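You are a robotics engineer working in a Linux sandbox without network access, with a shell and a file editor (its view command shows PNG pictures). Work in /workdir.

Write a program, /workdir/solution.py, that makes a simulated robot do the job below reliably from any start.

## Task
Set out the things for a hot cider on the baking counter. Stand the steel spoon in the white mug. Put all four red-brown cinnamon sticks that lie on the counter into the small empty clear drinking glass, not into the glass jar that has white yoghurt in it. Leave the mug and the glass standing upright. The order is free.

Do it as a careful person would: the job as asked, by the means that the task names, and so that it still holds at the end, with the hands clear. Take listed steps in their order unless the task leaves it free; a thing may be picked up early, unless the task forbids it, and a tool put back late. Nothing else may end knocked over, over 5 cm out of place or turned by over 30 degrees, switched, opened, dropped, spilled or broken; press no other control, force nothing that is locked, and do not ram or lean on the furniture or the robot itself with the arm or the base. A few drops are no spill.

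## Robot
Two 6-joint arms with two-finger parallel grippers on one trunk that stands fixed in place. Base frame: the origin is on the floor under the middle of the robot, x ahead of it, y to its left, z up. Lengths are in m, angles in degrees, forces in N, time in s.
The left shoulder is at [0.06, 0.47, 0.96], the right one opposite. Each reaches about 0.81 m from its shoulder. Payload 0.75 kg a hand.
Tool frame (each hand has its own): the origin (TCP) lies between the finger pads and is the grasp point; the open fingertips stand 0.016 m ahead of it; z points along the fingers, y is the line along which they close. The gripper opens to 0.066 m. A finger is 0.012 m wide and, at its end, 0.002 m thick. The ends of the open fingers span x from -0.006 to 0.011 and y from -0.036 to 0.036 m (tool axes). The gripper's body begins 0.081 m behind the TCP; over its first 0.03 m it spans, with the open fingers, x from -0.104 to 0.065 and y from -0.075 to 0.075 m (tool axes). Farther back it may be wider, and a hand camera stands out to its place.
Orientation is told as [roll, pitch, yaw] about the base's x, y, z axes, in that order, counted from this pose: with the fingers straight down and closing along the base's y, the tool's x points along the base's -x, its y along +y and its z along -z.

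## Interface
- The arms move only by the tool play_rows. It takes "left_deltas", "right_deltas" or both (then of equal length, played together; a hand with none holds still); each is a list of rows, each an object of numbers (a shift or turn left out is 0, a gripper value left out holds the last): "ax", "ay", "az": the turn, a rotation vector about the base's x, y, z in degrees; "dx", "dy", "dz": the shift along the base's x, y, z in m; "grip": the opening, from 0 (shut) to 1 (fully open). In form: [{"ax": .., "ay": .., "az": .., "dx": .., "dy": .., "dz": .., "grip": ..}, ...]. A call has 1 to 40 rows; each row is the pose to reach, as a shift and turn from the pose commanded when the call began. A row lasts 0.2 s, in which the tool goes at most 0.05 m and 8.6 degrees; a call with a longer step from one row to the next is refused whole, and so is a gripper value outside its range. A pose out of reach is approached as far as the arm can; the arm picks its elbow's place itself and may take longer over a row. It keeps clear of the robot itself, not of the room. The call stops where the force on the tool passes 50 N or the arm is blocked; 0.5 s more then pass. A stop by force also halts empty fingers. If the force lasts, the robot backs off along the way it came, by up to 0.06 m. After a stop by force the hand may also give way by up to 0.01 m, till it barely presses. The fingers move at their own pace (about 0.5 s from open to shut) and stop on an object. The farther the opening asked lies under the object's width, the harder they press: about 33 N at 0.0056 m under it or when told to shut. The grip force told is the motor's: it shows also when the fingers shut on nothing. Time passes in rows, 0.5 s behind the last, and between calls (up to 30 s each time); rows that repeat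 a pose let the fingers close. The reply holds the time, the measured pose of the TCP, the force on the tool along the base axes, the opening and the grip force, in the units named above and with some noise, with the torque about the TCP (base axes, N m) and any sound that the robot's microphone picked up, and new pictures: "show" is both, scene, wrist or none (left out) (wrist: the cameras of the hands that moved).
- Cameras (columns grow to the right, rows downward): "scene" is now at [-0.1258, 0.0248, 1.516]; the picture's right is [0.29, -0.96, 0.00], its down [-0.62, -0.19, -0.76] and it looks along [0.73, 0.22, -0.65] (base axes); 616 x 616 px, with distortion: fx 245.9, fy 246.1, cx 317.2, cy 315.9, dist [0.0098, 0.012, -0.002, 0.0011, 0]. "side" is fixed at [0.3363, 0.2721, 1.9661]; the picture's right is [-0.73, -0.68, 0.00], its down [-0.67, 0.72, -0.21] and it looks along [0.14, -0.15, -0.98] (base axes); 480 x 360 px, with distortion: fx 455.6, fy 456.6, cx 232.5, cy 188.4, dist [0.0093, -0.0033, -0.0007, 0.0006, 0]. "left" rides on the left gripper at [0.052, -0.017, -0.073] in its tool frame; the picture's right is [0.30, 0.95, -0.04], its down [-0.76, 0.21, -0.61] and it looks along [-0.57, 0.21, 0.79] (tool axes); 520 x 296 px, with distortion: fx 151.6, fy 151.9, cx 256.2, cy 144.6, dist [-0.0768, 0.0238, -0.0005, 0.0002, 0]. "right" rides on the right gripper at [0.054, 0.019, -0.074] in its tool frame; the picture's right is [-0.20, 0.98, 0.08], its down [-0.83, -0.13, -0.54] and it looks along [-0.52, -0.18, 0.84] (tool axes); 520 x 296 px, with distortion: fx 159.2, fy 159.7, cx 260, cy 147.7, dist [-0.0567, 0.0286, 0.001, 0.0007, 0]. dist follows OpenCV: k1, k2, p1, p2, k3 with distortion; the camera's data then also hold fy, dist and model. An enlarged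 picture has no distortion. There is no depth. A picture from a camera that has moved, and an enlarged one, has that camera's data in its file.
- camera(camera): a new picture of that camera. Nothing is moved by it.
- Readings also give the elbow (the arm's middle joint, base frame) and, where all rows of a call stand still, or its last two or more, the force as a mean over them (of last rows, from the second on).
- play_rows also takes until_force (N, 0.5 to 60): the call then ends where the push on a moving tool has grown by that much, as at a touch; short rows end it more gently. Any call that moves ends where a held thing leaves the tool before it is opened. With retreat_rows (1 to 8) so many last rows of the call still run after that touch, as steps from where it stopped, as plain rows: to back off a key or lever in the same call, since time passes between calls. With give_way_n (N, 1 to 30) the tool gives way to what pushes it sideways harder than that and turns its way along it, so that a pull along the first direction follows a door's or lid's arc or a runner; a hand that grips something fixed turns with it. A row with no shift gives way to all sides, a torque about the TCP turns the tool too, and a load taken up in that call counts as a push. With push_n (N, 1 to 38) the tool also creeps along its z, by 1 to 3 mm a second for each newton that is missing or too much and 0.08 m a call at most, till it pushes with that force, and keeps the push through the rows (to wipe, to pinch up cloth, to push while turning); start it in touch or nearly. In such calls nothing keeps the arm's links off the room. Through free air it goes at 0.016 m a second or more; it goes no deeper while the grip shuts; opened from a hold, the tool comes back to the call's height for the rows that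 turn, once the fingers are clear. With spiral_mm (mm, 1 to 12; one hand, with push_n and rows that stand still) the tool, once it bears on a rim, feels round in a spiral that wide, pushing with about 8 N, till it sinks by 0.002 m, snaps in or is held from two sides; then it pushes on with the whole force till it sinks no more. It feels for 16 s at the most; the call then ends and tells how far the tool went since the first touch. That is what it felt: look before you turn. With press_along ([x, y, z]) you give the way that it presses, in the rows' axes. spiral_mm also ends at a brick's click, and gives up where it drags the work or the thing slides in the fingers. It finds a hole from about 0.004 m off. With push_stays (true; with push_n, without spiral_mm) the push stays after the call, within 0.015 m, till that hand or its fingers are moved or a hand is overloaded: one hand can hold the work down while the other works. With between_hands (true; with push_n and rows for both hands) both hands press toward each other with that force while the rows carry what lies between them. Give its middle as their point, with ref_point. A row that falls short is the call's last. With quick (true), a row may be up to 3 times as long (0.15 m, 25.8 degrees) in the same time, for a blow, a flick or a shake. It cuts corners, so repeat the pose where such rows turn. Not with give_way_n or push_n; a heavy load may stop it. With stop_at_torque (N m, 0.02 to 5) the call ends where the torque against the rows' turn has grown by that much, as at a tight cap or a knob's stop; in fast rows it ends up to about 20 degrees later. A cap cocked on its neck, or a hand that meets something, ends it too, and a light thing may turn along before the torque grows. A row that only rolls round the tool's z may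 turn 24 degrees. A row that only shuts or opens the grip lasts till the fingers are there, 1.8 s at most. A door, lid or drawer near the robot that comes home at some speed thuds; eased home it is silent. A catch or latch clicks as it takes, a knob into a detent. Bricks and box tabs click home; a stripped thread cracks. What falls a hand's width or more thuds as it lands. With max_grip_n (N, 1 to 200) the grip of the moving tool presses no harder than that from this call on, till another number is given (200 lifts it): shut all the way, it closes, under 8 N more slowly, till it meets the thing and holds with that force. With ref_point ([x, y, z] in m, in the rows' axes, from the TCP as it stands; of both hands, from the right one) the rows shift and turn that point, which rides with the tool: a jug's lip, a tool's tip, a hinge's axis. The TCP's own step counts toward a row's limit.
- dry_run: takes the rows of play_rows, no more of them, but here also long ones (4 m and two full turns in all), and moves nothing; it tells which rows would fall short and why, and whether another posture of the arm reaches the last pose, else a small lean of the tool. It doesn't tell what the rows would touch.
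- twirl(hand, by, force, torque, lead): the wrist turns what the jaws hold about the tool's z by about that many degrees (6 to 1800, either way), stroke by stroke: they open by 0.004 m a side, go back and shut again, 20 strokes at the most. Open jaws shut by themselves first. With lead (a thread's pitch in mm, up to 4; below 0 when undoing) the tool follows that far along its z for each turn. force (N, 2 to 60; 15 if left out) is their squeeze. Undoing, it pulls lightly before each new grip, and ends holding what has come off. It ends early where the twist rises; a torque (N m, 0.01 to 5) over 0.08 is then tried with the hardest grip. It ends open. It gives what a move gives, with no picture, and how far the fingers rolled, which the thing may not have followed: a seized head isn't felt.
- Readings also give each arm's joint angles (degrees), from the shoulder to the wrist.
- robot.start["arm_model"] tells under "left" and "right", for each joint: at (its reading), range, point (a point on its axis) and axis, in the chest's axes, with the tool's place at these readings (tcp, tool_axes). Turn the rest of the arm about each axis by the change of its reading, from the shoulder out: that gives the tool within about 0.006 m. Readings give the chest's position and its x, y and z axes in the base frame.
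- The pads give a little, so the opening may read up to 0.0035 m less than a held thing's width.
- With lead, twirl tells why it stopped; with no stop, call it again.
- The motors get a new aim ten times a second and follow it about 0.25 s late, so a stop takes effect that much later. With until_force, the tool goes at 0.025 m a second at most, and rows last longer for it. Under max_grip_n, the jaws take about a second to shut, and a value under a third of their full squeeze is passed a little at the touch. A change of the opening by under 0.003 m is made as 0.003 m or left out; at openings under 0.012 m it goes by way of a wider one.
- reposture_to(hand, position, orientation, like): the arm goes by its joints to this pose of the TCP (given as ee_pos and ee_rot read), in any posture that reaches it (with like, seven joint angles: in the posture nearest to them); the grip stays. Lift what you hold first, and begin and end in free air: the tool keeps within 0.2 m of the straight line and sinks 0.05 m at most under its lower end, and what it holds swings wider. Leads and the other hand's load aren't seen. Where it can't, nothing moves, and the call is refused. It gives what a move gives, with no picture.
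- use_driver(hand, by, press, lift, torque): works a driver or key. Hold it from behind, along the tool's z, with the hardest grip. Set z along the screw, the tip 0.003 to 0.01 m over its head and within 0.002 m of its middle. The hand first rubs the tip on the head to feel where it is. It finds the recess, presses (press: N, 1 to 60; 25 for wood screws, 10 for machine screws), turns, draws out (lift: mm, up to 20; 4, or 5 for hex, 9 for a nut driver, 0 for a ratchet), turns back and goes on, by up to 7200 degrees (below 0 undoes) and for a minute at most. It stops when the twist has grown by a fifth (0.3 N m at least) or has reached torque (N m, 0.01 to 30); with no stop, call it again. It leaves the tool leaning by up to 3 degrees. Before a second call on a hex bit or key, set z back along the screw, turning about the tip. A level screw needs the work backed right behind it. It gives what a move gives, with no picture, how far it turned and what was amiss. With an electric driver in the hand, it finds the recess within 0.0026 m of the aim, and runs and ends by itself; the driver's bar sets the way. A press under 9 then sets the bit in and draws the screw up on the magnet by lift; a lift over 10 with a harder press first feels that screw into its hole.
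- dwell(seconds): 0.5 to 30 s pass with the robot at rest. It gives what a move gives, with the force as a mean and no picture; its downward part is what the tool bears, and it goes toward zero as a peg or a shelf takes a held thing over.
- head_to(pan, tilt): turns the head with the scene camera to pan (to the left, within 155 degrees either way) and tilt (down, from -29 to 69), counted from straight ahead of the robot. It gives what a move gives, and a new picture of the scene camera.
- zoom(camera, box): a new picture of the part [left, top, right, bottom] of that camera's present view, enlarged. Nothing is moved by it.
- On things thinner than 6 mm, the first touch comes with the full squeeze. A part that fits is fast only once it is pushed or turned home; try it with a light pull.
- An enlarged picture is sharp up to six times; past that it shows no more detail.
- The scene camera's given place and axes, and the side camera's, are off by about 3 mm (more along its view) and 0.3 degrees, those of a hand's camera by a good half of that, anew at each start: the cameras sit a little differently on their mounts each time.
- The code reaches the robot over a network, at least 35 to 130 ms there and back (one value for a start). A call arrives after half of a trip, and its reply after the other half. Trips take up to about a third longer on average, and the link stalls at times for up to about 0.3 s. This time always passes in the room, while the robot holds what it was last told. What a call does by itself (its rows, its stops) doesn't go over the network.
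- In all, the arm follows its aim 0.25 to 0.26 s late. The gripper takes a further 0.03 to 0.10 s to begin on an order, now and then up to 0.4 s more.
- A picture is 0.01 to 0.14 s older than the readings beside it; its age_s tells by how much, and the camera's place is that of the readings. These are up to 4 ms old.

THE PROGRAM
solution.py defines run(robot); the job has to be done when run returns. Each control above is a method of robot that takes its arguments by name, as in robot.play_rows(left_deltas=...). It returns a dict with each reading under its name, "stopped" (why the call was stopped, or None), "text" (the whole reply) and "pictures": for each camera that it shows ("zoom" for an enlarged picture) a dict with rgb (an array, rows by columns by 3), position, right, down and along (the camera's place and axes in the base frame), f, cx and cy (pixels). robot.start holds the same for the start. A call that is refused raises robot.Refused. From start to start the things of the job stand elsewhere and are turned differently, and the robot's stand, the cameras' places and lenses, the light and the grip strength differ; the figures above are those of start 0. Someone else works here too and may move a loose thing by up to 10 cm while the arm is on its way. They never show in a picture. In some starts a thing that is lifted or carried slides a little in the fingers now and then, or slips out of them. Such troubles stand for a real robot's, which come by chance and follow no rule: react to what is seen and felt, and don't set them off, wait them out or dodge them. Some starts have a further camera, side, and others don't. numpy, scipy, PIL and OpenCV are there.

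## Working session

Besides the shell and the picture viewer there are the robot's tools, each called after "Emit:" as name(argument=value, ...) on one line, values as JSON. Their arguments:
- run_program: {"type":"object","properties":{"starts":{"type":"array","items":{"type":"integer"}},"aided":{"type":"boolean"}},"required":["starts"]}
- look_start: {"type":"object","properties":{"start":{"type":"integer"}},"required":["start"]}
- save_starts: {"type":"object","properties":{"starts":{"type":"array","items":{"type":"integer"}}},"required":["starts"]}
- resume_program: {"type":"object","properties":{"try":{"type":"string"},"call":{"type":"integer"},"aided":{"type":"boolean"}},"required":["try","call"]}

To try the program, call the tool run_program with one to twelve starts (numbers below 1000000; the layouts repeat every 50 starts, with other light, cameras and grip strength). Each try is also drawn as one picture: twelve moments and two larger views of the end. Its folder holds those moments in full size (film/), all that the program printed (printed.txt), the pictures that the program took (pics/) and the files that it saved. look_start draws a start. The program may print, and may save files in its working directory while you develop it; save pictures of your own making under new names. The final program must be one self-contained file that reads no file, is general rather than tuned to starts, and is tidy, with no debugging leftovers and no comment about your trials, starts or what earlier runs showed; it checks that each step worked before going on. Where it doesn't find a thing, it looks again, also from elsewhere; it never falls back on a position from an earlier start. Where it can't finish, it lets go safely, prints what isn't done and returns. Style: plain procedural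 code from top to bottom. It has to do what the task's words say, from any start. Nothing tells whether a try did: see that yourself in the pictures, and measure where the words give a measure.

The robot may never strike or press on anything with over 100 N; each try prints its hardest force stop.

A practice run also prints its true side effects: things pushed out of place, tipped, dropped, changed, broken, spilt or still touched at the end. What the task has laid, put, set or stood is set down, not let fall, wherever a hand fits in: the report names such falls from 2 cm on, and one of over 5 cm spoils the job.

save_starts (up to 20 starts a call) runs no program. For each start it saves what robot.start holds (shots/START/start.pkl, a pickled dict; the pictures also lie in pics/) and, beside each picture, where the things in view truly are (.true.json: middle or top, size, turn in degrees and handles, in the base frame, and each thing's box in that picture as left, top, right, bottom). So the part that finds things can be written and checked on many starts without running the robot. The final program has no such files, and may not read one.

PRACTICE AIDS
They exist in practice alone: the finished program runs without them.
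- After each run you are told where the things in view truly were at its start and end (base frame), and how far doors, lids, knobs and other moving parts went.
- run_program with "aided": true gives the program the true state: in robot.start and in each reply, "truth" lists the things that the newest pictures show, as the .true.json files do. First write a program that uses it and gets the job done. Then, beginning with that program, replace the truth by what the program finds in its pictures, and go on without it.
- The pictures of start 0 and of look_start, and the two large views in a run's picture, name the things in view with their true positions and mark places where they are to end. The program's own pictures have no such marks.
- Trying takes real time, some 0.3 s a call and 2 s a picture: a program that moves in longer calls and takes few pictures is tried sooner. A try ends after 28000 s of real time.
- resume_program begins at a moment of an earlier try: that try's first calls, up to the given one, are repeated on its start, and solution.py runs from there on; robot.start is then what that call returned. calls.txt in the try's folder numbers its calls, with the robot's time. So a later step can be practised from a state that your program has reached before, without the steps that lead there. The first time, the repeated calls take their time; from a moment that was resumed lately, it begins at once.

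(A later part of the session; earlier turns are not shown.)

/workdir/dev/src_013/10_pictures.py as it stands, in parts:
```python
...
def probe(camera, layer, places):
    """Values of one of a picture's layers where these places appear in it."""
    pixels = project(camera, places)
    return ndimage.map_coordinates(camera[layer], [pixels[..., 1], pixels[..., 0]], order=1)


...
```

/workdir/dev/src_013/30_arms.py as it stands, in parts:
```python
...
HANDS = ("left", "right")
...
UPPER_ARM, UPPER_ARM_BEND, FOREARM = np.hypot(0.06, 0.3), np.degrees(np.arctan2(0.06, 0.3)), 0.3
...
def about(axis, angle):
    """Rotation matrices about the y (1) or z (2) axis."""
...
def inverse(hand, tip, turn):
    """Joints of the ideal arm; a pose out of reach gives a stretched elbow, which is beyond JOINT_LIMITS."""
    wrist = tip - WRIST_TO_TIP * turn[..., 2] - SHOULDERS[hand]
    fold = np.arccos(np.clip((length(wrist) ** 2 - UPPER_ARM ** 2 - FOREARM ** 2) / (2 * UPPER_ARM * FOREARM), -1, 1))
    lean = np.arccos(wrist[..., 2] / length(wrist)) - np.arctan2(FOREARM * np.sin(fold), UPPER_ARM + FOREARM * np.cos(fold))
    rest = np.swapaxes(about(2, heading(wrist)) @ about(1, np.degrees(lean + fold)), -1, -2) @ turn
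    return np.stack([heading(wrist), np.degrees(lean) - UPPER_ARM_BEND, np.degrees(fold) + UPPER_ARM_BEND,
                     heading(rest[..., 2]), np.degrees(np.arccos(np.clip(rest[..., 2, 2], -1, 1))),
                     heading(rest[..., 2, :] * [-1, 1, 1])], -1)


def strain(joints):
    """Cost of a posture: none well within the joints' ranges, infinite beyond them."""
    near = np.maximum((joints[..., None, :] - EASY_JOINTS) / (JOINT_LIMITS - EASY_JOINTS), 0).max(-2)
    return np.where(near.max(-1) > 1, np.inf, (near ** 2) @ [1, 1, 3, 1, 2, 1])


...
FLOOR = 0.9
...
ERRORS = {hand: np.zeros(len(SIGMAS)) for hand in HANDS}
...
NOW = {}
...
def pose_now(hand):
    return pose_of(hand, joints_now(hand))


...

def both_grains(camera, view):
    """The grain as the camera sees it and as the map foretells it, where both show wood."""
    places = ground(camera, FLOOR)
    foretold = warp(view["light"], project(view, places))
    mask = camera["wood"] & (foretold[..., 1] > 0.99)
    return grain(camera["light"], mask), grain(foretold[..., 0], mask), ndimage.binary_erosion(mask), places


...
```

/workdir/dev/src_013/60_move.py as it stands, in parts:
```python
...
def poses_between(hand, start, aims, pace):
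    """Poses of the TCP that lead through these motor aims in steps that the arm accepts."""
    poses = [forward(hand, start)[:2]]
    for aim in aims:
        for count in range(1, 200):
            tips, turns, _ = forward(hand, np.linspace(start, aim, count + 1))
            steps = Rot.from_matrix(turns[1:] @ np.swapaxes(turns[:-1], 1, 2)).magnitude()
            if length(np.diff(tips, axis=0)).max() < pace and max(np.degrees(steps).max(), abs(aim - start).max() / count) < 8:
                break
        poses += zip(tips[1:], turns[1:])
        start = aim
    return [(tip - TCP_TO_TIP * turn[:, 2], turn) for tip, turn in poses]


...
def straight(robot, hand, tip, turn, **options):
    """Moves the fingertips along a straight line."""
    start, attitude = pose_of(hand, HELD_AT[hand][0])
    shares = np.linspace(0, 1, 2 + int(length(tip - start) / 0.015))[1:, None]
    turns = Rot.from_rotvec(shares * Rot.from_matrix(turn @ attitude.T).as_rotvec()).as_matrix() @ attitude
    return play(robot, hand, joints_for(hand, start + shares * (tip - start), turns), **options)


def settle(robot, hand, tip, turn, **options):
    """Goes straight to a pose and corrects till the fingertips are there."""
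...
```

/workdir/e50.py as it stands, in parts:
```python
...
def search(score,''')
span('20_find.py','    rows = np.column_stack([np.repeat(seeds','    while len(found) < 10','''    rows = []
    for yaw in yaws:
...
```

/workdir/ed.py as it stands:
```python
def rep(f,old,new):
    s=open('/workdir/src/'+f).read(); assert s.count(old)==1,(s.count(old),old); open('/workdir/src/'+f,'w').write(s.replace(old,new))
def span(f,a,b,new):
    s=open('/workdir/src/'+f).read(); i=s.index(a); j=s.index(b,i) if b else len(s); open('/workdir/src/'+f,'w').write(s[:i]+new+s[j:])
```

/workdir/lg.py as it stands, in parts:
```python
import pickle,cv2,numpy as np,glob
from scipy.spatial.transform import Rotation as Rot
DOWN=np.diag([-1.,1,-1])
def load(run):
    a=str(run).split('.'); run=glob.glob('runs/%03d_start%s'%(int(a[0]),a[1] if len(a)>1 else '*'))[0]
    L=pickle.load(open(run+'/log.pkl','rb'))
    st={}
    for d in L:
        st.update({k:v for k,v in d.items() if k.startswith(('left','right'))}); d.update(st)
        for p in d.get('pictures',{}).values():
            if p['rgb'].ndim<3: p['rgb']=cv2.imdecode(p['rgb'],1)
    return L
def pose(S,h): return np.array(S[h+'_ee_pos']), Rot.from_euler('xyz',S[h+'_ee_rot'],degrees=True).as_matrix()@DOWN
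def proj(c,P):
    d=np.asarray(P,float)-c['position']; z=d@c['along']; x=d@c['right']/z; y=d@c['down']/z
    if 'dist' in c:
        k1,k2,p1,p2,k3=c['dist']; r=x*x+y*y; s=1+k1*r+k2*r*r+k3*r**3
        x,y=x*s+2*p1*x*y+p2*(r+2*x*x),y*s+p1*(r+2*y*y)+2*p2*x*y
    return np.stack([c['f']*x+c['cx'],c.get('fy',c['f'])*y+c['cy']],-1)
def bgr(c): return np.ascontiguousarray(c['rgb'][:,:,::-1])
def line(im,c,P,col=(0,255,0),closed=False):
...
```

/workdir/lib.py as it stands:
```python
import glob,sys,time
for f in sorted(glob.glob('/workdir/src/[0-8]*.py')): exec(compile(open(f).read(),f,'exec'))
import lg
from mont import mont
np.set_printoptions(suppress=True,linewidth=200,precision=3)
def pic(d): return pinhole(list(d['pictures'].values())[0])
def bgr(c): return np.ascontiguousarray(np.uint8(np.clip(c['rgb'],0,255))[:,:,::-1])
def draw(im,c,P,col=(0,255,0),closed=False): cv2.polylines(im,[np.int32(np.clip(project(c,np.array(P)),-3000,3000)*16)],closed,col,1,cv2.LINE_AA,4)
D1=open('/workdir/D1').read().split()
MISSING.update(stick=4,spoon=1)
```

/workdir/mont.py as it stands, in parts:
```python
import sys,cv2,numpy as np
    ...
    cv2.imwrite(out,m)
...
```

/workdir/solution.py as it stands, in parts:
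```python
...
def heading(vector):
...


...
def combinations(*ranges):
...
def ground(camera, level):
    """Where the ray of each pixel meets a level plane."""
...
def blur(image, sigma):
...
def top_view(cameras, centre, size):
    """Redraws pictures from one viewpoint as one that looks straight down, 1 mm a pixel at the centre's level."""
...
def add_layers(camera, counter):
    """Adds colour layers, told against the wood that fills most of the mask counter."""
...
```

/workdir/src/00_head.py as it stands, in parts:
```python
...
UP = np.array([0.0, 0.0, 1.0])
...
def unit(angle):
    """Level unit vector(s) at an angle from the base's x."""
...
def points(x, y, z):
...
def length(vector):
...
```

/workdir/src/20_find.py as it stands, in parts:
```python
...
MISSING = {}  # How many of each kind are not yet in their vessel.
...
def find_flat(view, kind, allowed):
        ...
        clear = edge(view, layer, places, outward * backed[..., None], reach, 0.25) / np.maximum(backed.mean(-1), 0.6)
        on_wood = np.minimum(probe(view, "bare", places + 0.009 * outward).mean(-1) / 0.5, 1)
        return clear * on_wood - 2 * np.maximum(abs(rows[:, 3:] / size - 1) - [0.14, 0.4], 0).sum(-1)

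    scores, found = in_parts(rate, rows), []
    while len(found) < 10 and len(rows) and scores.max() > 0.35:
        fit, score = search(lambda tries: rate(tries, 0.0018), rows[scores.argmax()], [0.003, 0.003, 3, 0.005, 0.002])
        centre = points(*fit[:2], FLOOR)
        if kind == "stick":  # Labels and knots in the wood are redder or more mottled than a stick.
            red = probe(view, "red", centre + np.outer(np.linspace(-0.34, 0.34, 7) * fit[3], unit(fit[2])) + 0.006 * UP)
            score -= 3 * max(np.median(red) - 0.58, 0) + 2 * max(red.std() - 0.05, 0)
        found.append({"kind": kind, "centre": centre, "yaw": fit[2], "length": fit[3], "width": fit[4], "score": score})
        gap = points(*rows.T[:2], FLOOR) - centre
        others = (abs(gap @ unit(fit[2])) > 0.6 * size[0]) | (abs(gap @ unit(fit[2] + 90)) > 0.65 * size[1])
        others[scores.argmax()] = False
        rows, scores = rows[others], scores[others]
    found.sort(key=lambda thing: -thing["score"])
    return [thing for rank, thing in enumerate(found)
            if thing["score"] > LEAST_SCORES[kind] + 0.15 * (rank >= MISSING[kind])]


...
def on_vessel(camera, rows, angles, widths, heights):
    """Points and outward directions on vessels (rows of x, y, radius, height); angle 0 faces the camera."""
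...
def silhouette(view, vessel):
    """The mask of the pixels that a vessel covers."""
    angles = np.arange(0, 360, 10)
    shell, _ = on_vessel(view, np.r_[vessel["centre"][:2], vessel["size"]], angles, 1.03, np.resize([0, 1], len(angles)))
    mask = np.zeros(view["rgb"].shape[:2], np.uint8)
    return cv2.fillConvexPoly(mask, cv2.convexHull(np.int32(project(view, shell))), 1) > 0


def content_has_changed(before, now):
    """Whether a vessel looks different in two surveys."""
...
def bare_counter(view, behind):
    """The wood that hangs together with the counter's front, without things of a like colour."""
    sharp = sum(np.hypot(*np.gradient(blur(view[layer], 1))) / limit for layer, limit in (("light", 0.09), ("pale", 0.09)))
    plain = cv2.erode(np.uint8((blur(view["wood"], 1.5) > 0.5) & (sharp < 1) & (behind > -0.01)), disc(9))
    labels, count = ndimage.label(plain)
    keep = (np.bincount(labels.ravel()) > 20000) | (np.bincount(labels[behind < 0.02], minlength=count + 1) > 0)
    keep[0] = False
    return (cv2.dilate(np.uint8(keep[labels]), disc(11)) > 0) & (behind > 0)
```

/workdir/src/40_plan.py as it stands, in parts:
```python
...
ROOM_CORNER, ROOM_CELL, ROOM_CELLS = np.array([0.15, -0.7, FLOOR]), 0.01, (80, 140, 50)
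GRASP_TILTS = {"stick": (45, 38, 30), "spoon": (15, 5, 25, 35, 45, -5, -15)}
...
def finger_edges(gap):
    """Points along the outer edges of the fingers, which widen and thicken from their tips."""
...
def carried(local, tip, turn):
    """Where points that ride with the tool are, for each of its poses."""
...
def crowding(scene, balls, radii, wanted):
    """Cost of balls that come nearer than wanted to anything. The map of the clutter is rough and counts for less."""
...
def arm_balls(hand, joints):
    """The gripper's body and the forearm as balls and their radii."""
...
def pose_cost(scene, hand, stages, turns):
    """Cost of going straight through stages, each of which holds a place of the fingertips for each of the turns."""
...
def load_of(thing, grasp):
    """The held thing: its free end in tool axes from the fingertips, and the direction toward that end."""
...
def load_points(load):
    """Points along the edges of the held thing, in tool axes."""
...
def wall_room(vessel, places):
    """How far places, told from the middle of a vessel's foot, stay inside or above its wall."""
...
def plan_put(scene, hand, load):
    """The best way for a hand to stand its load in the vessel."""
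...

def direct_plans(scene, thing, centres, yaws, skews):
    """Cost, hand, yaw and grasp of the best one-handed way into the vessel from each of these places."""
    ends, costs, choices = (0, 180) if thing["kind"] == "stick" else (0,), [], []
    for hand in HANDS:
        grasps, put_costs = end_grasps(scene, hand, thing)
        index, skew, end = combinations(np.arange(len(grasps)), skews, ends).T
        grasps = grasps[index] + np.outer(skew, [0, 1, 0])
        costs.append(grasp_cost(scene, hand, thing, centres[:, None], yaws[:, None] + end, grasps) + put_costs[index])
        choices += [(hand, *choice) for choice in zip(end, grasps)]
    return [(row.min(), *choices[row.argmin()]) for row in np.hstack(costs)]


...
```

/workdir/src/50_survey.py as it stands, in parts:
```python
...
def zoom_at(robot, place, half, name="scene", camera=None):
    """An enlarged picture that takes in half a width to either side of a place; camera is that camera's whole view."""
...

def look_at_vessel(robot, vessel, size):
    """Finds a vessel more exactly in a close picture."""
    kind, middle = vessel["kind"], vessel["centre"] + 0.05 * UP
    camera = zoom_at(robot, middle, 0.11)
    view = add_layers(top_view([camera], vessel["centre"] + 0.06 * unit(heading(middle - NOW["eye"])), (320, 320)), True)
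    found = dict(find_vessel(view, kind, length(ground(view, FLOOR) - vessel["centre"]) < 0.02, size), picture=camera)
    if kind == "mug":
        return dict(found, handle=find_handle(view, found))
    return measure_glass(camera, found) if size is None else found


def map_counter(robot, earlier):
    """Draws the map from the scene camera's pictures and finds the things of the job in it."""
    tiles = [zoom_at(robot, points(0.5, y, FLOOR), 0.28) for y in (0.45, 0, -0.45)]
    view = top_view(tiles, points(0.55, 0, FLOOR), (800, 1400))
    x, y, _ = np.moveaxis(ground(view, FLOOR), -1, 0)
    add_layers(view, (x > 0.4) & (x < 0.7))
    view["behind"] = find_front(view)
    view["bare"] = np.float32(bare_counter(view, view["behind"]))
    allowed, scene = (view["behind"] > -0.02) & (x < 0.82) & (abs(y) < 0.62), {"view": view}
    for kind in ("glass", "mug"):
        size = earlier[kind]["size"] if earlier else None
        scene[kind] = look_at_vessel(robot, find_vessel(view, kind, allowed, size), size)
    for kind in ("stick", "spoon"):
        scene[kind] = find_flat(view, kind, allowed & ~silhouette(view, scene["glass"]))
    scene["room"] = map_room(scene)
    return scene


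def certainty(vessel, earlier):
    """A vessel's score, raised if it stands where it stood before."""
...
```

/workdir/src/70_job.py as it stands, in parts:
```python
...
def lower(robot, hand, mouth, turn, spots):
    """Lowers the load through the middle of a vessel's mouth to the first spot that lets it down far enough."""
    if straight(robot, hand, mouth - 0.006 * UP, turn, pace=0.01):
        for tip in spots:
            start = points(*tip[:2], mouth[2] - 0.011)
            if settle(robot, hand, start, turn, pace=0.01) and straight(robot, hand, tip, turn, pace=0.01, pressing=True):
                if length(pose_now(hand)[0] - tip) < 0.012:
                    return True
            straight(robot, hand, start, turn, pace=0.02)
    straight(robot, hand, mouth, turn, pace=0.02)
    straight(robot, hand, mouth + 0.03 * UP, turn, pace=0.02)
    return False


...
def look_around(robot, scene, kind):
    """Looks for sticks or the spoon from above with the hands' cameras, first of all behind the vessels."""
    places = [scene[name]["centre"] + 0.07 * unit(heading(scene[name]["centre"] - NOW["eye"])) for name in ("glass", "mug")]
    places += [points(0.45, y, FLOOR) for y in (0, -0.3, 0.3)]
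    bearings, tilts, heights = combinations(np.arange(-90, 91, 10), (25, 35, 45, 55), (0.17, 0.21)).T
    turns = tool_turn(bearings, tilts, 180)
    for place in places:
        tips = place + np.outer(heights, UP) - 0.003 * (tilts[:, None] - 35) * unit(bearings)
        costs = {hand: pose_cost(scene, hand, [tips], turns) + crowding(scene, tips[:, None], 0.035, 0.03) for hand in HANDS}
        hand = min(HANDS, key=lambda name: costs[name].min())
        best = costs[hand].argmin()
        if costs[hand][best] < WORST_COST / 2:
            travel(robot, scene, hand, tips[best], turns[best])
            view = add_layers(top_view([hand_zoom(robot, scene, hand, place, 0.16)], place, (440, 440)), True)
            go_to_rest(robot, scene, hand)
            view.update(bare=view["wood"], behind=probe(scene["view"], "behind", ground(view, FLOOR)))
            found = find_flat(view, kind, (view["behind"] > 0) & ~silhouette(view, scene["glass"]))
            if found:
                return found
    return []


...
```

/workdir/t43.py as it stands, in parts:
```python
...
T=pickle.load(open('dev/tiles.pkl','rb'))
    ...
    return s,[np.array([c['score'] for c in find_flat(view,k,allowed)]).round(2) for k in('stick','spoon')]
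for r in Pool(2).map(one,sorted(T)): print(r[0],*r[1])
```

```bash
cd /workdir; python3 sm.py 16.59 16.61 16.64 16.58 16.14; python3 ev.py 16.59 16.61 16.64 16.58 16.14; cat ev.py; cat runs/016*/printed.txt
```

```text
16.59 199 
 10 S4/1 l c2 st t45 s0 f- take-
 21 S4/1 l c1 st t45 s0 f0.87 f0.86 g9.6/13 take+ p2 v0.77 v0.81 put+
 58 S3/1 ch l c1 st t45 s0 f0.80 f0.80 g9.4/17 take+ p2 v0.81 v0.81 put+
 94 S2/1 ch l c3 st t38 s0 f0.89 f0.87 g9.4/17 take+ p2 v0.81 v0.79 put+
 133 S1/1 ch l c3 st t45 s12 f0.86 f0.86 g9.4/17 take+ p1 v0.73 v0.82 put+
 170 S0/1 ch - cinf r c1 sp t15 s0 f0.74 f0.71 g9.9/33 take+ p0 put+
 198 S0/0 ch - cinf
16.61 241 
 10 S4/1 l c1 st t45 s0 f0.79 f0.75 g9.1/15 take+ p1 v0.65 v0.70 put+
 46 S3/1 ch l c2 st t45 s12 f0.82 f0.84 g9.5/15 take+ p1 v0.65 v0.67 put+
 82 S2/1 ch l c2 st t45 s-12 f- take-
 93 S2/1 l c1 st t45 s0 f0.74 f0.77 g9.5/14 take+ p1 v0.72 v0.71 put+
 129 S1/1 ch Rr c7 st t42 s15 f0.66 f0.65 g9.5/10 take+ lay-
 155 S1/1 l c1 st t45 s0 f0.77 f0.75 g0.0/5 take-
 175 S1/1 l c3 st t45 s-12 f0.75 f0.75 g9.1/15 take+ p1 v0.65 v0.71 put+
 213 S0/1 ch - cinf r c2 sp t15 s-10 f0.77 f0.74 g10.1/29 take+ p1 put+
 240 S0/0 ch - cinf
16.64 185 
 10 S4/1 l c3 st t45 s0 f0.67 f0.75 g9.2/12 take+ p4 v0.58 v0.65 put+
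 46 S3/1 ch l c3 st t45 s0 f0.75 f0.69 g9.2/13 take+ p4 v0.59 v0.65 put+
 83 S2/1 ch l c4 st t45 s12 f0.88 f0.88 g9.4/12 take+ p3 v0.56 v0.64 put+
 118 S1/1 ch l c6 st t45 s-24 f0.66 f0.68 g9.4/12 take+ p4 v0.57 v0.68 put+
 154 S0/1 ch - cinf r c1 sp t15 s10 f0.90 f0.89 g10.6/21 take+ p1 put+
 184 S0/0 ch - cinf
16.58 257 
 10 S5/1 l c1 st t45 s0 f0.79 f0.75 g10.3/13 take+ p1 v0.69 v0.63 put+
 47 S3/1 ch l c2 st t38 s0 f0.85 f0.85 g10.3/15 take+ p1 v0.67 v0.65 put+
 83 S3/1 ch Rl c4 st t-13 s0 f0.75 f0.66 g10.7/9 take+ lay-
 110 S3/1 l c1 st t45 s0 f0.76 f0.75 g10.3/15 take+ p1 v0.73 v0.67 put+
 146 S2/1 ch Rl c4 st t0 s0 f0.67 f0.79 g10.6/11 take+ lay-
 176 S1/1 l c1 st t45 s0 f0.77 f0.76 g10.3/15 take+ p1 v0.70 v0.66 put+
 212 S0/1 ch - cinf r c1 sp t25 s0 f0.76 f- take-
 225 S0/1 r c2 sp t15 s0 f0.80 f0.74 g10.0/33 take+ p2 put+
 256 S0/0 ch - cinf
16.14 237 
 10 S4/1 l c3 st t45 s0 f0.74 f0.76 g9.2/14 take+ p4 v0.71 v0.65 put+
 47 S3/1 ch l c4 st t45 s0 f0.69 f0.77 g9.0/14 take+ p5 v0.57 v0.63 put+
 85 S2/1 ch l c4 st t45 s12 f0.75 f0.95 g0.0/19 take-
 106 S2/1 l c6 st t45 s-24 f0.84 f0.86 g8.9/16 take+ p4 v0.62 !stands put- lay-
 140 S2/1 l c4 st t38 s0 f0.89 f0.84 g9.0/18 take+ p4 v0.57 v0.63 put+
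 174 S1/1 ch l c5 st t45 s12 f0.83 f0.92 g9.1/16 take+ p3 v0.58 v0.62 put+
 208 S0/1 ch - cinf r c1 sp t15 s0 f0.71 f0.88 g10.2/33 take+ p1 put+
 236 S0/0 ch - cinf
16.59 
16.61 
16.64 glass 135-143 put/ [4 5 0]
16.58 glass 63-72 put/ [2 4 0]
16.14 glass 154-163 put/ [0 3 0]; glass 188-197 put/ [0 2 0]
from lib import *; import re
# ev.py runs: true moves of glass and mug, and end state
for r in sys.argv[1:]:
    L=lg.load(r); last={}; o=[]
    for i,d in enumerate(L):
        if not d['pictures']: continue
        for t in d.get('truth',[]):
            if t['name'] in('glass','mug') and abs(t['centre'][1])<0.5:
                c=np.array(t['centre']); n=t['name']
                if n in last and length(c-last[n][0])>0.002: o.append('%s %d-%d %s %s'%(n,last[n][1],i,d['tag'][:4],np.int32(np.round((c-last[n][0])*1000))))
                last[n]=c,i
    print(r,re.sub(' +',' ','; '.join(o)))
```

```bash
cd /workdir && cat t38.py; cat > t44.py <<'EOF'
from lib import *
for r in sys.argv[1:]:
    L=lg.load(r); NOW['eye']=pic(L[1])['position']
    for i,d in enumerate(L):
        for t in d.get('trace',[]):
            if t[0]=='plan_spots' and t[1][1]['kind']=='stick':
                v,load,plan=t[1][:3]; turn=plan['turn']; tip=t[2][0]
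                hand='left' if 'left_deltas' in L[i+1]['args'] else 'right'; ERRORS[hand]=L[i+1]['errors'][hand]
                B=about(2,plan['bearing'])
                e=(tip+turn@load['end']-v['centre'])@B
                f=wall_room(v,carried(finger_edges(0.012),tip,turn)-v['centre']).min(); s=wall_room(v,carried(load_points(load),tip,turn)-v['centre']).min()
                al=turn@load['along']@B
                j=i+1; out=[]
                while 'release' not in L[j]['tag'] and L[j]['tag'].startswith('put'):
                    j+=1
                NOW.update(L[j-1]); ERRORS[hand]=L[j-1]['errors'][hand]; p,T=pose_now(hand)
                G=[np.array(x['centre']) for k in (i,min(j+5,len(L)-1)) for x in L[k].get('truth',[]) if x['name']=='glass']
                print(r,i,j,'b%d'%plan['bearing'],'end',np.int32(e*1000),'lean %d'%np.degrees(np.arctan2(al[0],-al[2])),'room f%.1f s%.1f'%(f*1000,s*1000),'off',((p-tip)@B*1000).round(1),'glass',((G[-1]-G[0])@B*1000).round() if G else '')
EOF
python3 t44.py 16.59 16.61 16.64 16.58 16.14; python3 t38.py 16.64 16.58 16.14
```

```text
from lib import *; import re,pickle
# error of the held thing against the vessel at the hover: ahead, left, up (mm), lean error
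for r in sys.argv[1:]:
    L=lg.load(r); NOW['eye']=pic(L[1])['position']; o=''; n=0; V={}
    for i,d in enumerate(L):
        NOW.update(d); ERRORS.update(L[min(i+1,len(L)-1)]['errors'])
        if 'scene' in d['pictures']: NOW['eye']=d['pictures']['scene']['position']
        for t in d.get('truth',[]):
            if t['name'] in('glass','mug') and abs(t['centre'][1])<0.5: V[t['name']]=t
        for t in d.get('trace',[]):
            if t[0]=='take': load=load_of(t[1][2]['thing'],t[1][2]['grasp']); h=t[1][2]['hand']; gr=t[1][2]['grasp']
            if t[0]=='plan_spots': ves,plan=t[1][0],t[1][2]; new=True
        if d['tag'].startswith('put/seems_moved/zoom') and new and n<6:
            new=False; n+=1; tip,turn=pose_now(h); sc=map_errors(ERRORS[h])[3]
            c=tip+turn@(load['end']-load['along']*load['length']/2)
            T=[t for t in d['truth'] if t['name']==('spoon' if load['kind']=='spoon' else 'cinnamon stick')]
            if not T: continue
            t=min(T,key=lambda t:length(t['centre']-c)); v=V[ves['kind']]
            e=sc*(np.array(t['centre'])-[*v['centre'][:2],v['foot_top_z'][0]])-(c-ves['centre']); e=e@about(2,plan['bearing'])*1000
            ft=np.degrees(np.arccos((turn@np.cross(load['along'],[0,1,0]))[2]))
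            o+=' %s%d/%d[%.0f %.0f %.0f t%.0f]'%(load['kind'][1],gr[0],plan['tilt'],*e,t['tilt']-ft)
            if n==1: o=' cam%s len %.0f/%.0f'%(np.round(ERRORS[h][PARTS=='camera']*1e3,1),load['length']/sc*1e3,max(t['size'])*1e3)+str(t['size'])+o
    print(r,o)
16.59 34 43 b-20 end [ 5 -8 41] lean -4 room f8.3 s8.3 off [ 0.9  2.2 -1.3] glass [0. 0. 0.]
16.59 72 79 b-16 end [ 3  9 44] lean -4 room f9.2 s8.8 off [ 0.2 -0.1 -3.6] glass [0. 0. 0.]
16.59 109 118 b-20 end [ 2 -5 44] lean -11 room f11.8 s8.0 off [-0.8 -0.9  0.5] glass [0. 0. 0.]
16.59 147 155 b-16 end [  1 -12  44] lean -4 room f8.7 s7.0 off [ 1.1 -1.5  6.2] glass [0. 0. 0.]
16.61 24 31 b-12 end [ 0  8 41] lean -10 room f8.2 s8.7 off [0.8 0.3 0.2] glass [0. 0. 0.]
16.61 60 67 b-12 end [ 0 -8 41] lean -10 room f8.4 s9.1 off [-0.4  0.8  2.6] glass [0. 0. 0.]
16.61 107 114 b-8 end [-11   8  41] lean -10 room f5.0 s4.4 off [-0.7  0.4  0.8] glass [0. 0. 0.]
16.61 189 198 b-16 end [ 3 -5 44] lean -10 room f15.3 s8.3 off [0.6 1.7 1.9] glass [0. 0. 0.]
16.64 24 31 b-16 end [14  0 44] lean 5 room f5.3 s5.7 off [1.3 0.8 0.4] glass [0. 0. 0.]
16.64 61 68 b-16 end [11 11 44] lean 5 room f1.9 s2.0 off [ 0.2 -0.6  0.6] glass [0. 0. 0.]
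16.64 96 103 b-16 end [ 9 -9 44] lean 5 room f3.3 s4.7 off [-0.9 -0.9  1.7] glass [0. 0. 0.]
16.64 132 139 b-16 end [ 5 16 44] lean 5 room f0.0 s1.0 off [ 0.5  3.  -1.2] glass [2. 6. 0.]
16.58 24 32 b0 end [ 2  8 26] lean -10 room f8.9 s9.1 off [1.2 0.5 0.1] glass [0. 0. 0.]
16.58 60 68 b0 end [ 0 -7 29] lean -11 room f8.3 s9.2 off [ 0.2 -0.7 -3.6] glass [2. 4. 0.]
16.58 124 131 b0 end [-18   0  26] lean -14 room f6.9 s4.6 off [0.7 0.  0.7] glass [0. 0. 0.]
16.58 190 197 b0 end [-14  14  41] lean -14 room f12.7 s1.4 off [ 0.1 -0.5  0.6] glass [0. 0. 0.]
16.14 25 32 b-16 end [12  1 44] lean 0 room f7.5 s7.0 off [0.5 0.6 1.4] glass [0. 0. 0.]
16.14 61 70 b-20 end [ 3 -9 44] lean 0 room f2.9 s7.7 off [-1.  -1.7  1.8] glass [0. 0. 0.]
16.14 120 124 b-16 end [ 4 13 44] lean 5 room f1.3 s3.3 off [ -5.4 -11.7  69.4] glass [0. 0. 0.]
16.14 154 159 b-16 end [-3 13 44] lean -1 room f1.1 s3.8 off [ 1.1  2.4 -0.5] glass [-1.  3.  0.]
16.14 188 193 b-16 end [ 1 17 44] lean 5 room f0.7 s1.1 off [ 0.8  0.9 -0.6] glass [-1.  2.  0.]Traceback (most recent call last):
  File "/workdir/t38.py", line 21, in <module>
    o+=' %s%d/%d[%.0f %.0f %.0f t%.0f]'%(load['kind'][1],gr[0],plan['tilt'],*e,t['tilt']-ft)
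                                                               ~~~~^^^^^^^^
KeyError: 'tilt'
```

```bash
cd /workdir && sed -i "s/,plan\['tilt'\],/,np.degrees(np.arccos(-plan['turn'][2,2])),/" t38.py && cat > e52.py <<'EOF'
from ed import *
span('20_find.py','''        if kind == "stick":  # Labels''','''        gap = points(*rows.T[:2], FLOOR) - centre''','''        if kind == "stick":  # Labels and knots in the wood are redder or more mottled than a stick.
            ridge = centre + np.outer(np.linspace(-0.34, 0.34, 7) * fit[3], unit(fit[2])) + 0.006 * UP
            red = probe(view, "red", ridge)
            score -= 3 * max(np.median(red) - 0.58, 0) + 2 * max(red.std() - 0.05, 0)
        if all(length(centre - thing["centre"]) > 0.007 for thing in found):
            found.append(dict(kind=kind, centre=centre, yaw=fit[2], length=fit[3], width=fit[4], score=score))
''')
EOF
python3 e52.py; ./mk.sh final; awk 'length>120{print FILENAME": "FNR": "$0}' src/[0-8]*.py; sed -i 's/sorted(T))/[58,11,17])/' t43.py; python3 t43.py; python3 t38.py 16.64 16.58 16.14
```

```text
1315 solution.py
src/20_find.py: 179:     shell, _ = on_vessel(view, np.r_[vessel["centre"][:2], vessel["size"]], angles, 1.03, np.resize([0, 1], len(angles)))
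src/20_find.py: 194:     view, rim = add_layers(top_view([camera], top, (160, 160)), True), top + 0.965 * glass["size"][0] * unit(np.arange(0, 360, 4))
src/20_find.py: 239:     sharp = sum(np.hypot(*np.gradient(blur(view[layer], 1))) / limit for layer, limit in (("light", 0.09), ("pale", 0.09)))
src/30_arms.py: 41:     lean = np.arccos(wrist[..., 2] / length(wrist)) - np.arctan2(FOREARM * np.sin(fold), UPPER_ARM + FOREARM * np.cos(fold))
src/30_arms.py: 146:     return dict(camera, position=pivot + change[:3] + turn @ (camera["position"] - pivot), right=right, down=down, along=along)
src/30_arms.py: 167:     small = dict(camera, rgb=cv2.resize(camera["rgb"], None, fx=1 / factor, fy=1 / factor, interpolation=cv2.INTER_AREA),
src/30_arms.py: 172:     light = blur(np.log(view["rgb"][..., 1] + 4) * view["bare"], 0.6 * factor) / (blur(view["bare"], 0.6 * factor) + 1e-4)
src/30_arms.py: 185:     """Refines a change of the camera's pose till the grains agree. Returns their likeness, the change and its weight."""
src/40_plan.py: 57:     return ndimage.map_coordinates(scene["room"], np.moveaxis((places - ROOM_CORNER) / ROOM_CELL, -1, 0), order=1, mode="nearest")
src/40_plan.py: 70:         room = np.minimum(room, np.where((beside > 0) & (above > 0), np.hypot(beside, above), np.maximum(beside, above)))
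src/40_plan.py: 155:     """The fingertips' places on the way in: to look into the vessel, with the load's end in its mouth, and to let go."""
src/40_plan.py: 204:     back = thing["length"] / 2 - 0.013 if thing["kind"] == "stick" else scene["mug"]["size"][1] + 0.012 - thing["length"] / 2
src/40_plan.py: 207:         scene[hand, thing["kind"]] = np.array([plan_put(scene, hand, load_of(thing, grasp))["cost"] for grasp in grasps])
src/40_plan.py: 232:     places = points(x, y, FLOOR + 0.005)[:, None] + unit(yaws)[:, None] * np.linspace(-0.5, 0.5, 7)[:, None] * thing["length"]
src/40_plan.py: 303:     cost = crowding(scene, *arm_balls(hand, between), 0.05) + crowding(scene, low, 0, 0.05) + np.minimum(strain(between), 10) / 5
src/50_survey.py: 72:     view = add_layers(top_view([camera], vessel["centre"] + 0.06 * unit(heading(middle - NOW["eye"])), (320, 320)), True)
src/60_move.py: 16:             if length(np.diff(tips, axis=0)).max() < pace and max(np.degrees(steps).max(), abs(aim - start).max() / count) < 8:
src/70_job.py: 123:             if settle(robot, hand, start, turn, pace=0.01) and straight(robot, hand, tip, turn, pace=0.01, pressing=True):
src/70_job.py: 173:     places = [scene[name]["centre"] + 0.07 * unit(heading(scene[name]["centre"] - NOW["eye"])) for name in ("glass", "mug")]
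src/70_job.py: 179:         costs = {hand: pose_cost(scene, hand, [tips], turns) + crowding(scene, tips[:, None], 0.035, 0.03) for hand in HANDS}
src/70_job.py: 208:         if scene and (is_put or len(scene[kind]) < len(before[kind])) and content_has_changed(before[vessel], scene[vessel]):
58 [0.88 0.87 0.87 0.85] [0.85 0.46 0.44 0.41]
11 [0.85 0.84 0.8  0.66 0.5  0.48 0.41] [0.94 0.55 0.46 0.41]
17 [0.73 0.71 0.69 0.65 0.4 ] [0.86 0.46 0.46 0.42]
16.64  cam[ 0.2  1.2 -1.4] len 66/67[0.067, 0.011, 0.01] t45/50[1 -1 3 t-0] t45/50[8 -2 0 t3] t45/50[2 -2 -3 t-0] t45/50[5 0 -8 t2] p15/70[15 0 -1 t-0]
16.58  cam[ 2.1  0.4 -4. ] len 75/74[0.074, 0.012, 0.011] t45/34[4 0 6 t3] t38/40[1 -1 2 t0] t45/29[3 -1 3 t5] t45/29[-1 -1 -1 t1] p15/74[8 17 2 t0]
16.14  cam[-2.4 -2.7  3. ] len 64/67[0.067, 0.011, 0.01] t45/45[1 1 -2 t0] t45/45[1 2 -0 t0] t45/50[-1 2 -10 t-0] p15/70[16 1 -0 t0]/workdir/t38.py:22: DeprecationWarning: Conversion of an array with ndim > 0 to a scalar is deprecated, and will error in future. Ensure you extract a single element from your array before performing this operation. (Deprecated NumPy 1.25.)
  if n==1: o=' cam%s len %.0f/%.0f'%(np.round(ERRORS[h][PARTS=='camera']*1e3,1),load['length']/sc*1e3,max(t['size'])*1e3)+str(t['size'])+o
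```

```bash
cd /workdir && cat > e53.py <<'EOF'
from ed import *
rep('20_find.py','''    angles = np.arange(0, 360, 10)
    shell, _ = on_vessel(view, np.r_[vessel["centre"][:2], vessel["size"]], angles, 1.03, np.resize([0, 1], len(angles)))
''','''    row, angles = np.r_[vessel["centre"][:2], vessel["size"]], np.arange(0, 360, 10)
    shell, _ = on_vessel(view, row, angles, 1.03, np.resize([0, 1], len(angles)))
''')
rep('20_find.py','''    view, rim = add_layers(top_view([camera], top, (160, 160)), True), top + 0.965 * glass["size"][0] * unit(np.arange(0, 360, 4))
''','''    rim = top + 0.965 * glass["size"][0] * unit(np.arange(0, 360, 4))
    view = add_layers(top_view([camera], top, (160, 160)), True)
''')
rep('20_find.py','''    sharp = sum(np.hypot(*np.gradient(blur(view[layer], 1))) / limit for layer, limit in (("light", 0.09), ("pale", 0.09)))
''','''    sharp = sum(np.hypot(*np.gradient(blur(view[layer], 1))) for layer in ("light", "pale"))
''')
rep('20_find.py','(sharp < 1)','(sharp < 0.09)')
span('30_arms.py','    fold = np.arccos','    rest = np.swapaxes','''    reach = length(wrist)
    fold = np.arccos(np.clip((reach ** 2 - UPPER_ARM ** 2 - FOREARM ** 2) / (2 * UPPER_ARM * FOREARM), -1, 1))
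    lean = np.arccos(wrist[..., 2] / reach) - np.arctan2(FOREARM * np.sin(fold), UPPER_ARM + FOREARM * np.cos(fold))
''')
rep('30_arms.py','''    return dict(camera, position=pivot + change[:3] + turn @ (camera["position"] - pivot), right=right, down=down, along=along)
''','''    position = pivot + change[:3] + turn @ (camera["position"] - pivot)
    return dict(camera, position=position, right=right, down=down, along=along)
''')
span('30_arms.py','    small = dict(camera, rgb=cv2.resize','\n\ndef both_grains','''    small = dict(camera, f=camera["f"] / factor,
                 cx=(camera["cx"] + 0.5) / factor - 0.5, cy=(camera["cy"] + 0.5) / factor - 0.5,
                 rgb=cv2.resize(camera["rgb"], None, fx=1 / factor, fy=1 / factor, interpolation=cv2.INTER_AREA))
    view, bare = scene["view"], scene["view"]["bare"]
    add_layers(small, probe(view, "bare", ground(small, FLOOR)) > 0.5)
    small.update(wood=cv2.erode(small["wood"], np.ones((3, 3))) > 0, light=np.log(small["rgb"][..., 1] + np.float32(4)))
    light = blur(np.log(view["rgb"][..., 1] + 4) * bare, 0.6 * factor) / (blur(bare, 0.6 * factor) + 1e-4)
    return small, dict(view, light=np.dstack([light, bare]))
''')
rep('30_arms.py',"Refines a change of the camera's pose till the grains agree. Returns their likeness, the change and its weight.","Refines a change of the camera's pose till the grains agree. Returns their likeness, the change, its weight.")
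rep('40_plan.py','''    return ndimage.map_coordinates(scene["room"], np.moveaxis((places - ROOM_CORNER) / ROOM_CELL, -1, 0), order=1, mode="nearest")
''','''    cells = np.moveaxis((places - ROOM_CORNER) / ROOM_CELL, -1, 0)
    return ndimage.map_coordinates(scene["room"], cells, order=1, mode="nearest")
''')
rep('40_plan.py','''        room = np.minimum(room, np.where((beside > 0) & (above > 0), np.hypot(beside, above), np.maximum(beside, above)))
''','''        apart = np.where((beside > 0) & (above > 0), np.hypot(beside, above), np.maximum(beside, above))
        room = np.minimum(room, apart)
''')
rep('40_plan.py',"The fingertips' places on the way in: to look into the vessel, with the load's end in its mouth, and to let go.","The fingertips' places to look into the vessel, to hold the load's end in its mouth, and to let go.")
span('40_plan.py','    back = thing["length"] / 2 - 0.013','\n\ndef direct_plans','''    kind, half = thing["kind"], thing["length"] / 2
    back = half - 0.013 if kind == "stick" else scene["mug"]["size"][1] + 0.012 - half
    grasps = combinations(GRASP_TILTS[kind], [0], [back])
    if (hand, kind) not in scene:
        scene[hand, kind] = np.array([plan_put(scene, hand, load_of(thing, grasp))["cost"] for grasp in grasps])
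    return grasps, scene[hand, kind] + ((grasps[:, 0] - grasps[0, 0]) / 15) ** 2
''')
rep('40_plan.py','''    places = points(x, y, FLOOR + 0.005)[:, None] + unit(yaws)[:, None] * np.linspace(-0.5, 0.5, 7)[:, None] * thing["length"]
''','''    steps = np.linspace(-0.5, 0.5, 7)[:, None] * thing["length"]
    places = points(x, y, FLOOR + 0.005)[:, None] + unit(yaws)[:, None] * steps
''')
rep('40_plan.py','''    cost = crowding(scene, *arm_balls(hand, between), 0.05) + crowding(scene, low, 0, 0.05) + np.minimum(strain(between), 10) / 5
''','''    cost = crowding(scene, *arm_balls(hand, between), 0.05) + crowding(scene, low, 0, 0.05)
    cost += np.minimum(strain(between), 10) / 5
''')
rep('50_survey.py','''    view = add_layers(top_view([camera], vessel["centre"] + 0.06 * unit(heading(middle - NOW["eye"])), (320, 320)), True)
''','''    view = add_layers(top_view([camera], place_behind(vessel, 0.06), (320, 320)), True)
''')
rep('50_survey.py','''def look_at_vessel(robot, vessel, size):
    """Finds a vessel more exactly in a close picture."""
    kind, middle = vessel["kind"], vessel["centre"] + 0.05 * UP
    camera = zoom_at(robot, middle, 0.11)
''','''def place_behind(vessel, distance):
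    """A place on the counter that a vessel hides from the scene camera."""
    return vessel["centre"] + distance * unit(heading(vessel["centre"] - NOW["eye"]))


def look_at_vessel(robot, vessel, size):
    """Finds a vessel more exactly in a close picture."""
    kind, camera = vessel["kind"], zoom_at(robot, vessel["centre"] + 0.05 * UP, 0.11)
''')
rep('60_move.py','''            steps = Rot.from_matrix(turns[1:] @ np.swapaxes(turns[:-1], 1, 2)).magnitude()
            if length(np.diff(tips, axis=0)).max() < pace and max(np.degrees(steps).max(), abs(aim - start).max() / count) < 8:
''','''            swing = np.degrees(Rot.from_matrix(turns[1:] @ np.swapaxes(turns[:-1], 1, 2)).magnitude()).max()
            if length(np.diff(tips, axis=0)).max() < pace and max(swing, abs(aim - start).max() / count) < 8:
''')
span('70_job.py','            if settle(robot, hand, start, turn, pace=0.01) and','            straight(robot, hand, start, turn, pace=0.02)','''            if (settle(robot, hand, start, turn, pace=0.01)
                    and straight(robot, hand, tip, turn, pace=0.01, pressing=True)
                    and length(pose_now(hand)[0] - tip) < 0.012):
                return True
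''')
span('70_job.py','    places = [scene[name]["centre"] + 0.07','    places += ','''    places = [place_behind(scene[name], 0.07) for name in ("glass", "mug")]
''')
span('70_job.py','        costs = {hand: pose_cost','        hand = min(HANDS','''        tight = crowding(scene, tips[:, None], 0.035, 0.03)
        costs = {hand: pose_cost(scene, hand, [tips], turns) + tight for hand in HANDS}
''')
span('70_job.py','        if scene and (is_put or','    return scene\n\n\ndef run','''        is_gone = scene and (is_put or len(scene[kind]) < len(before[kind]))
        if is_gone and content_has_changed(before[vessel], scene[vessel]):
            MISSING[kind] = max(MISSING[kind] - 1, 0)
''')
EOF
python3 e53.py; ./mk.sh; awk 'length>120{print FILENAME": "FNR": "$0}' src/[0-8]*.py; python3 -m pyflakes solution.py 2>&1 | head; python3 t42.py | head -3
```

```text
1380 solution.py
python3.13: No module named pyflakes
4 [(array([ 0.376, -0.238]), 94, np.float64(0.182), np.float64(0.94), array([0.038, 0.032, 0.026])), (array([ 0.761, -0.051]), -2, np.float64(0.18), np.float64(0.53), array([0.336, 0.417, 0.498])), (array([0.413, 0.42 ]), 285, np.float64(0.189), np.float64(0.49), array([0.047, 0.069, 0.092])), (array([ 0.373, -0.112]), 269, np.float64(0.185), np.float64(0.48), array([0.03 , 0.029, 0.027]))]
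{'cost': np.float64(1.2696639731775143), 'hand': 'right', 'end': np.int64(0), 'grasp': array([ 15.   , -10.   ,   0.023])}
[0.02 0.   0.06]
```

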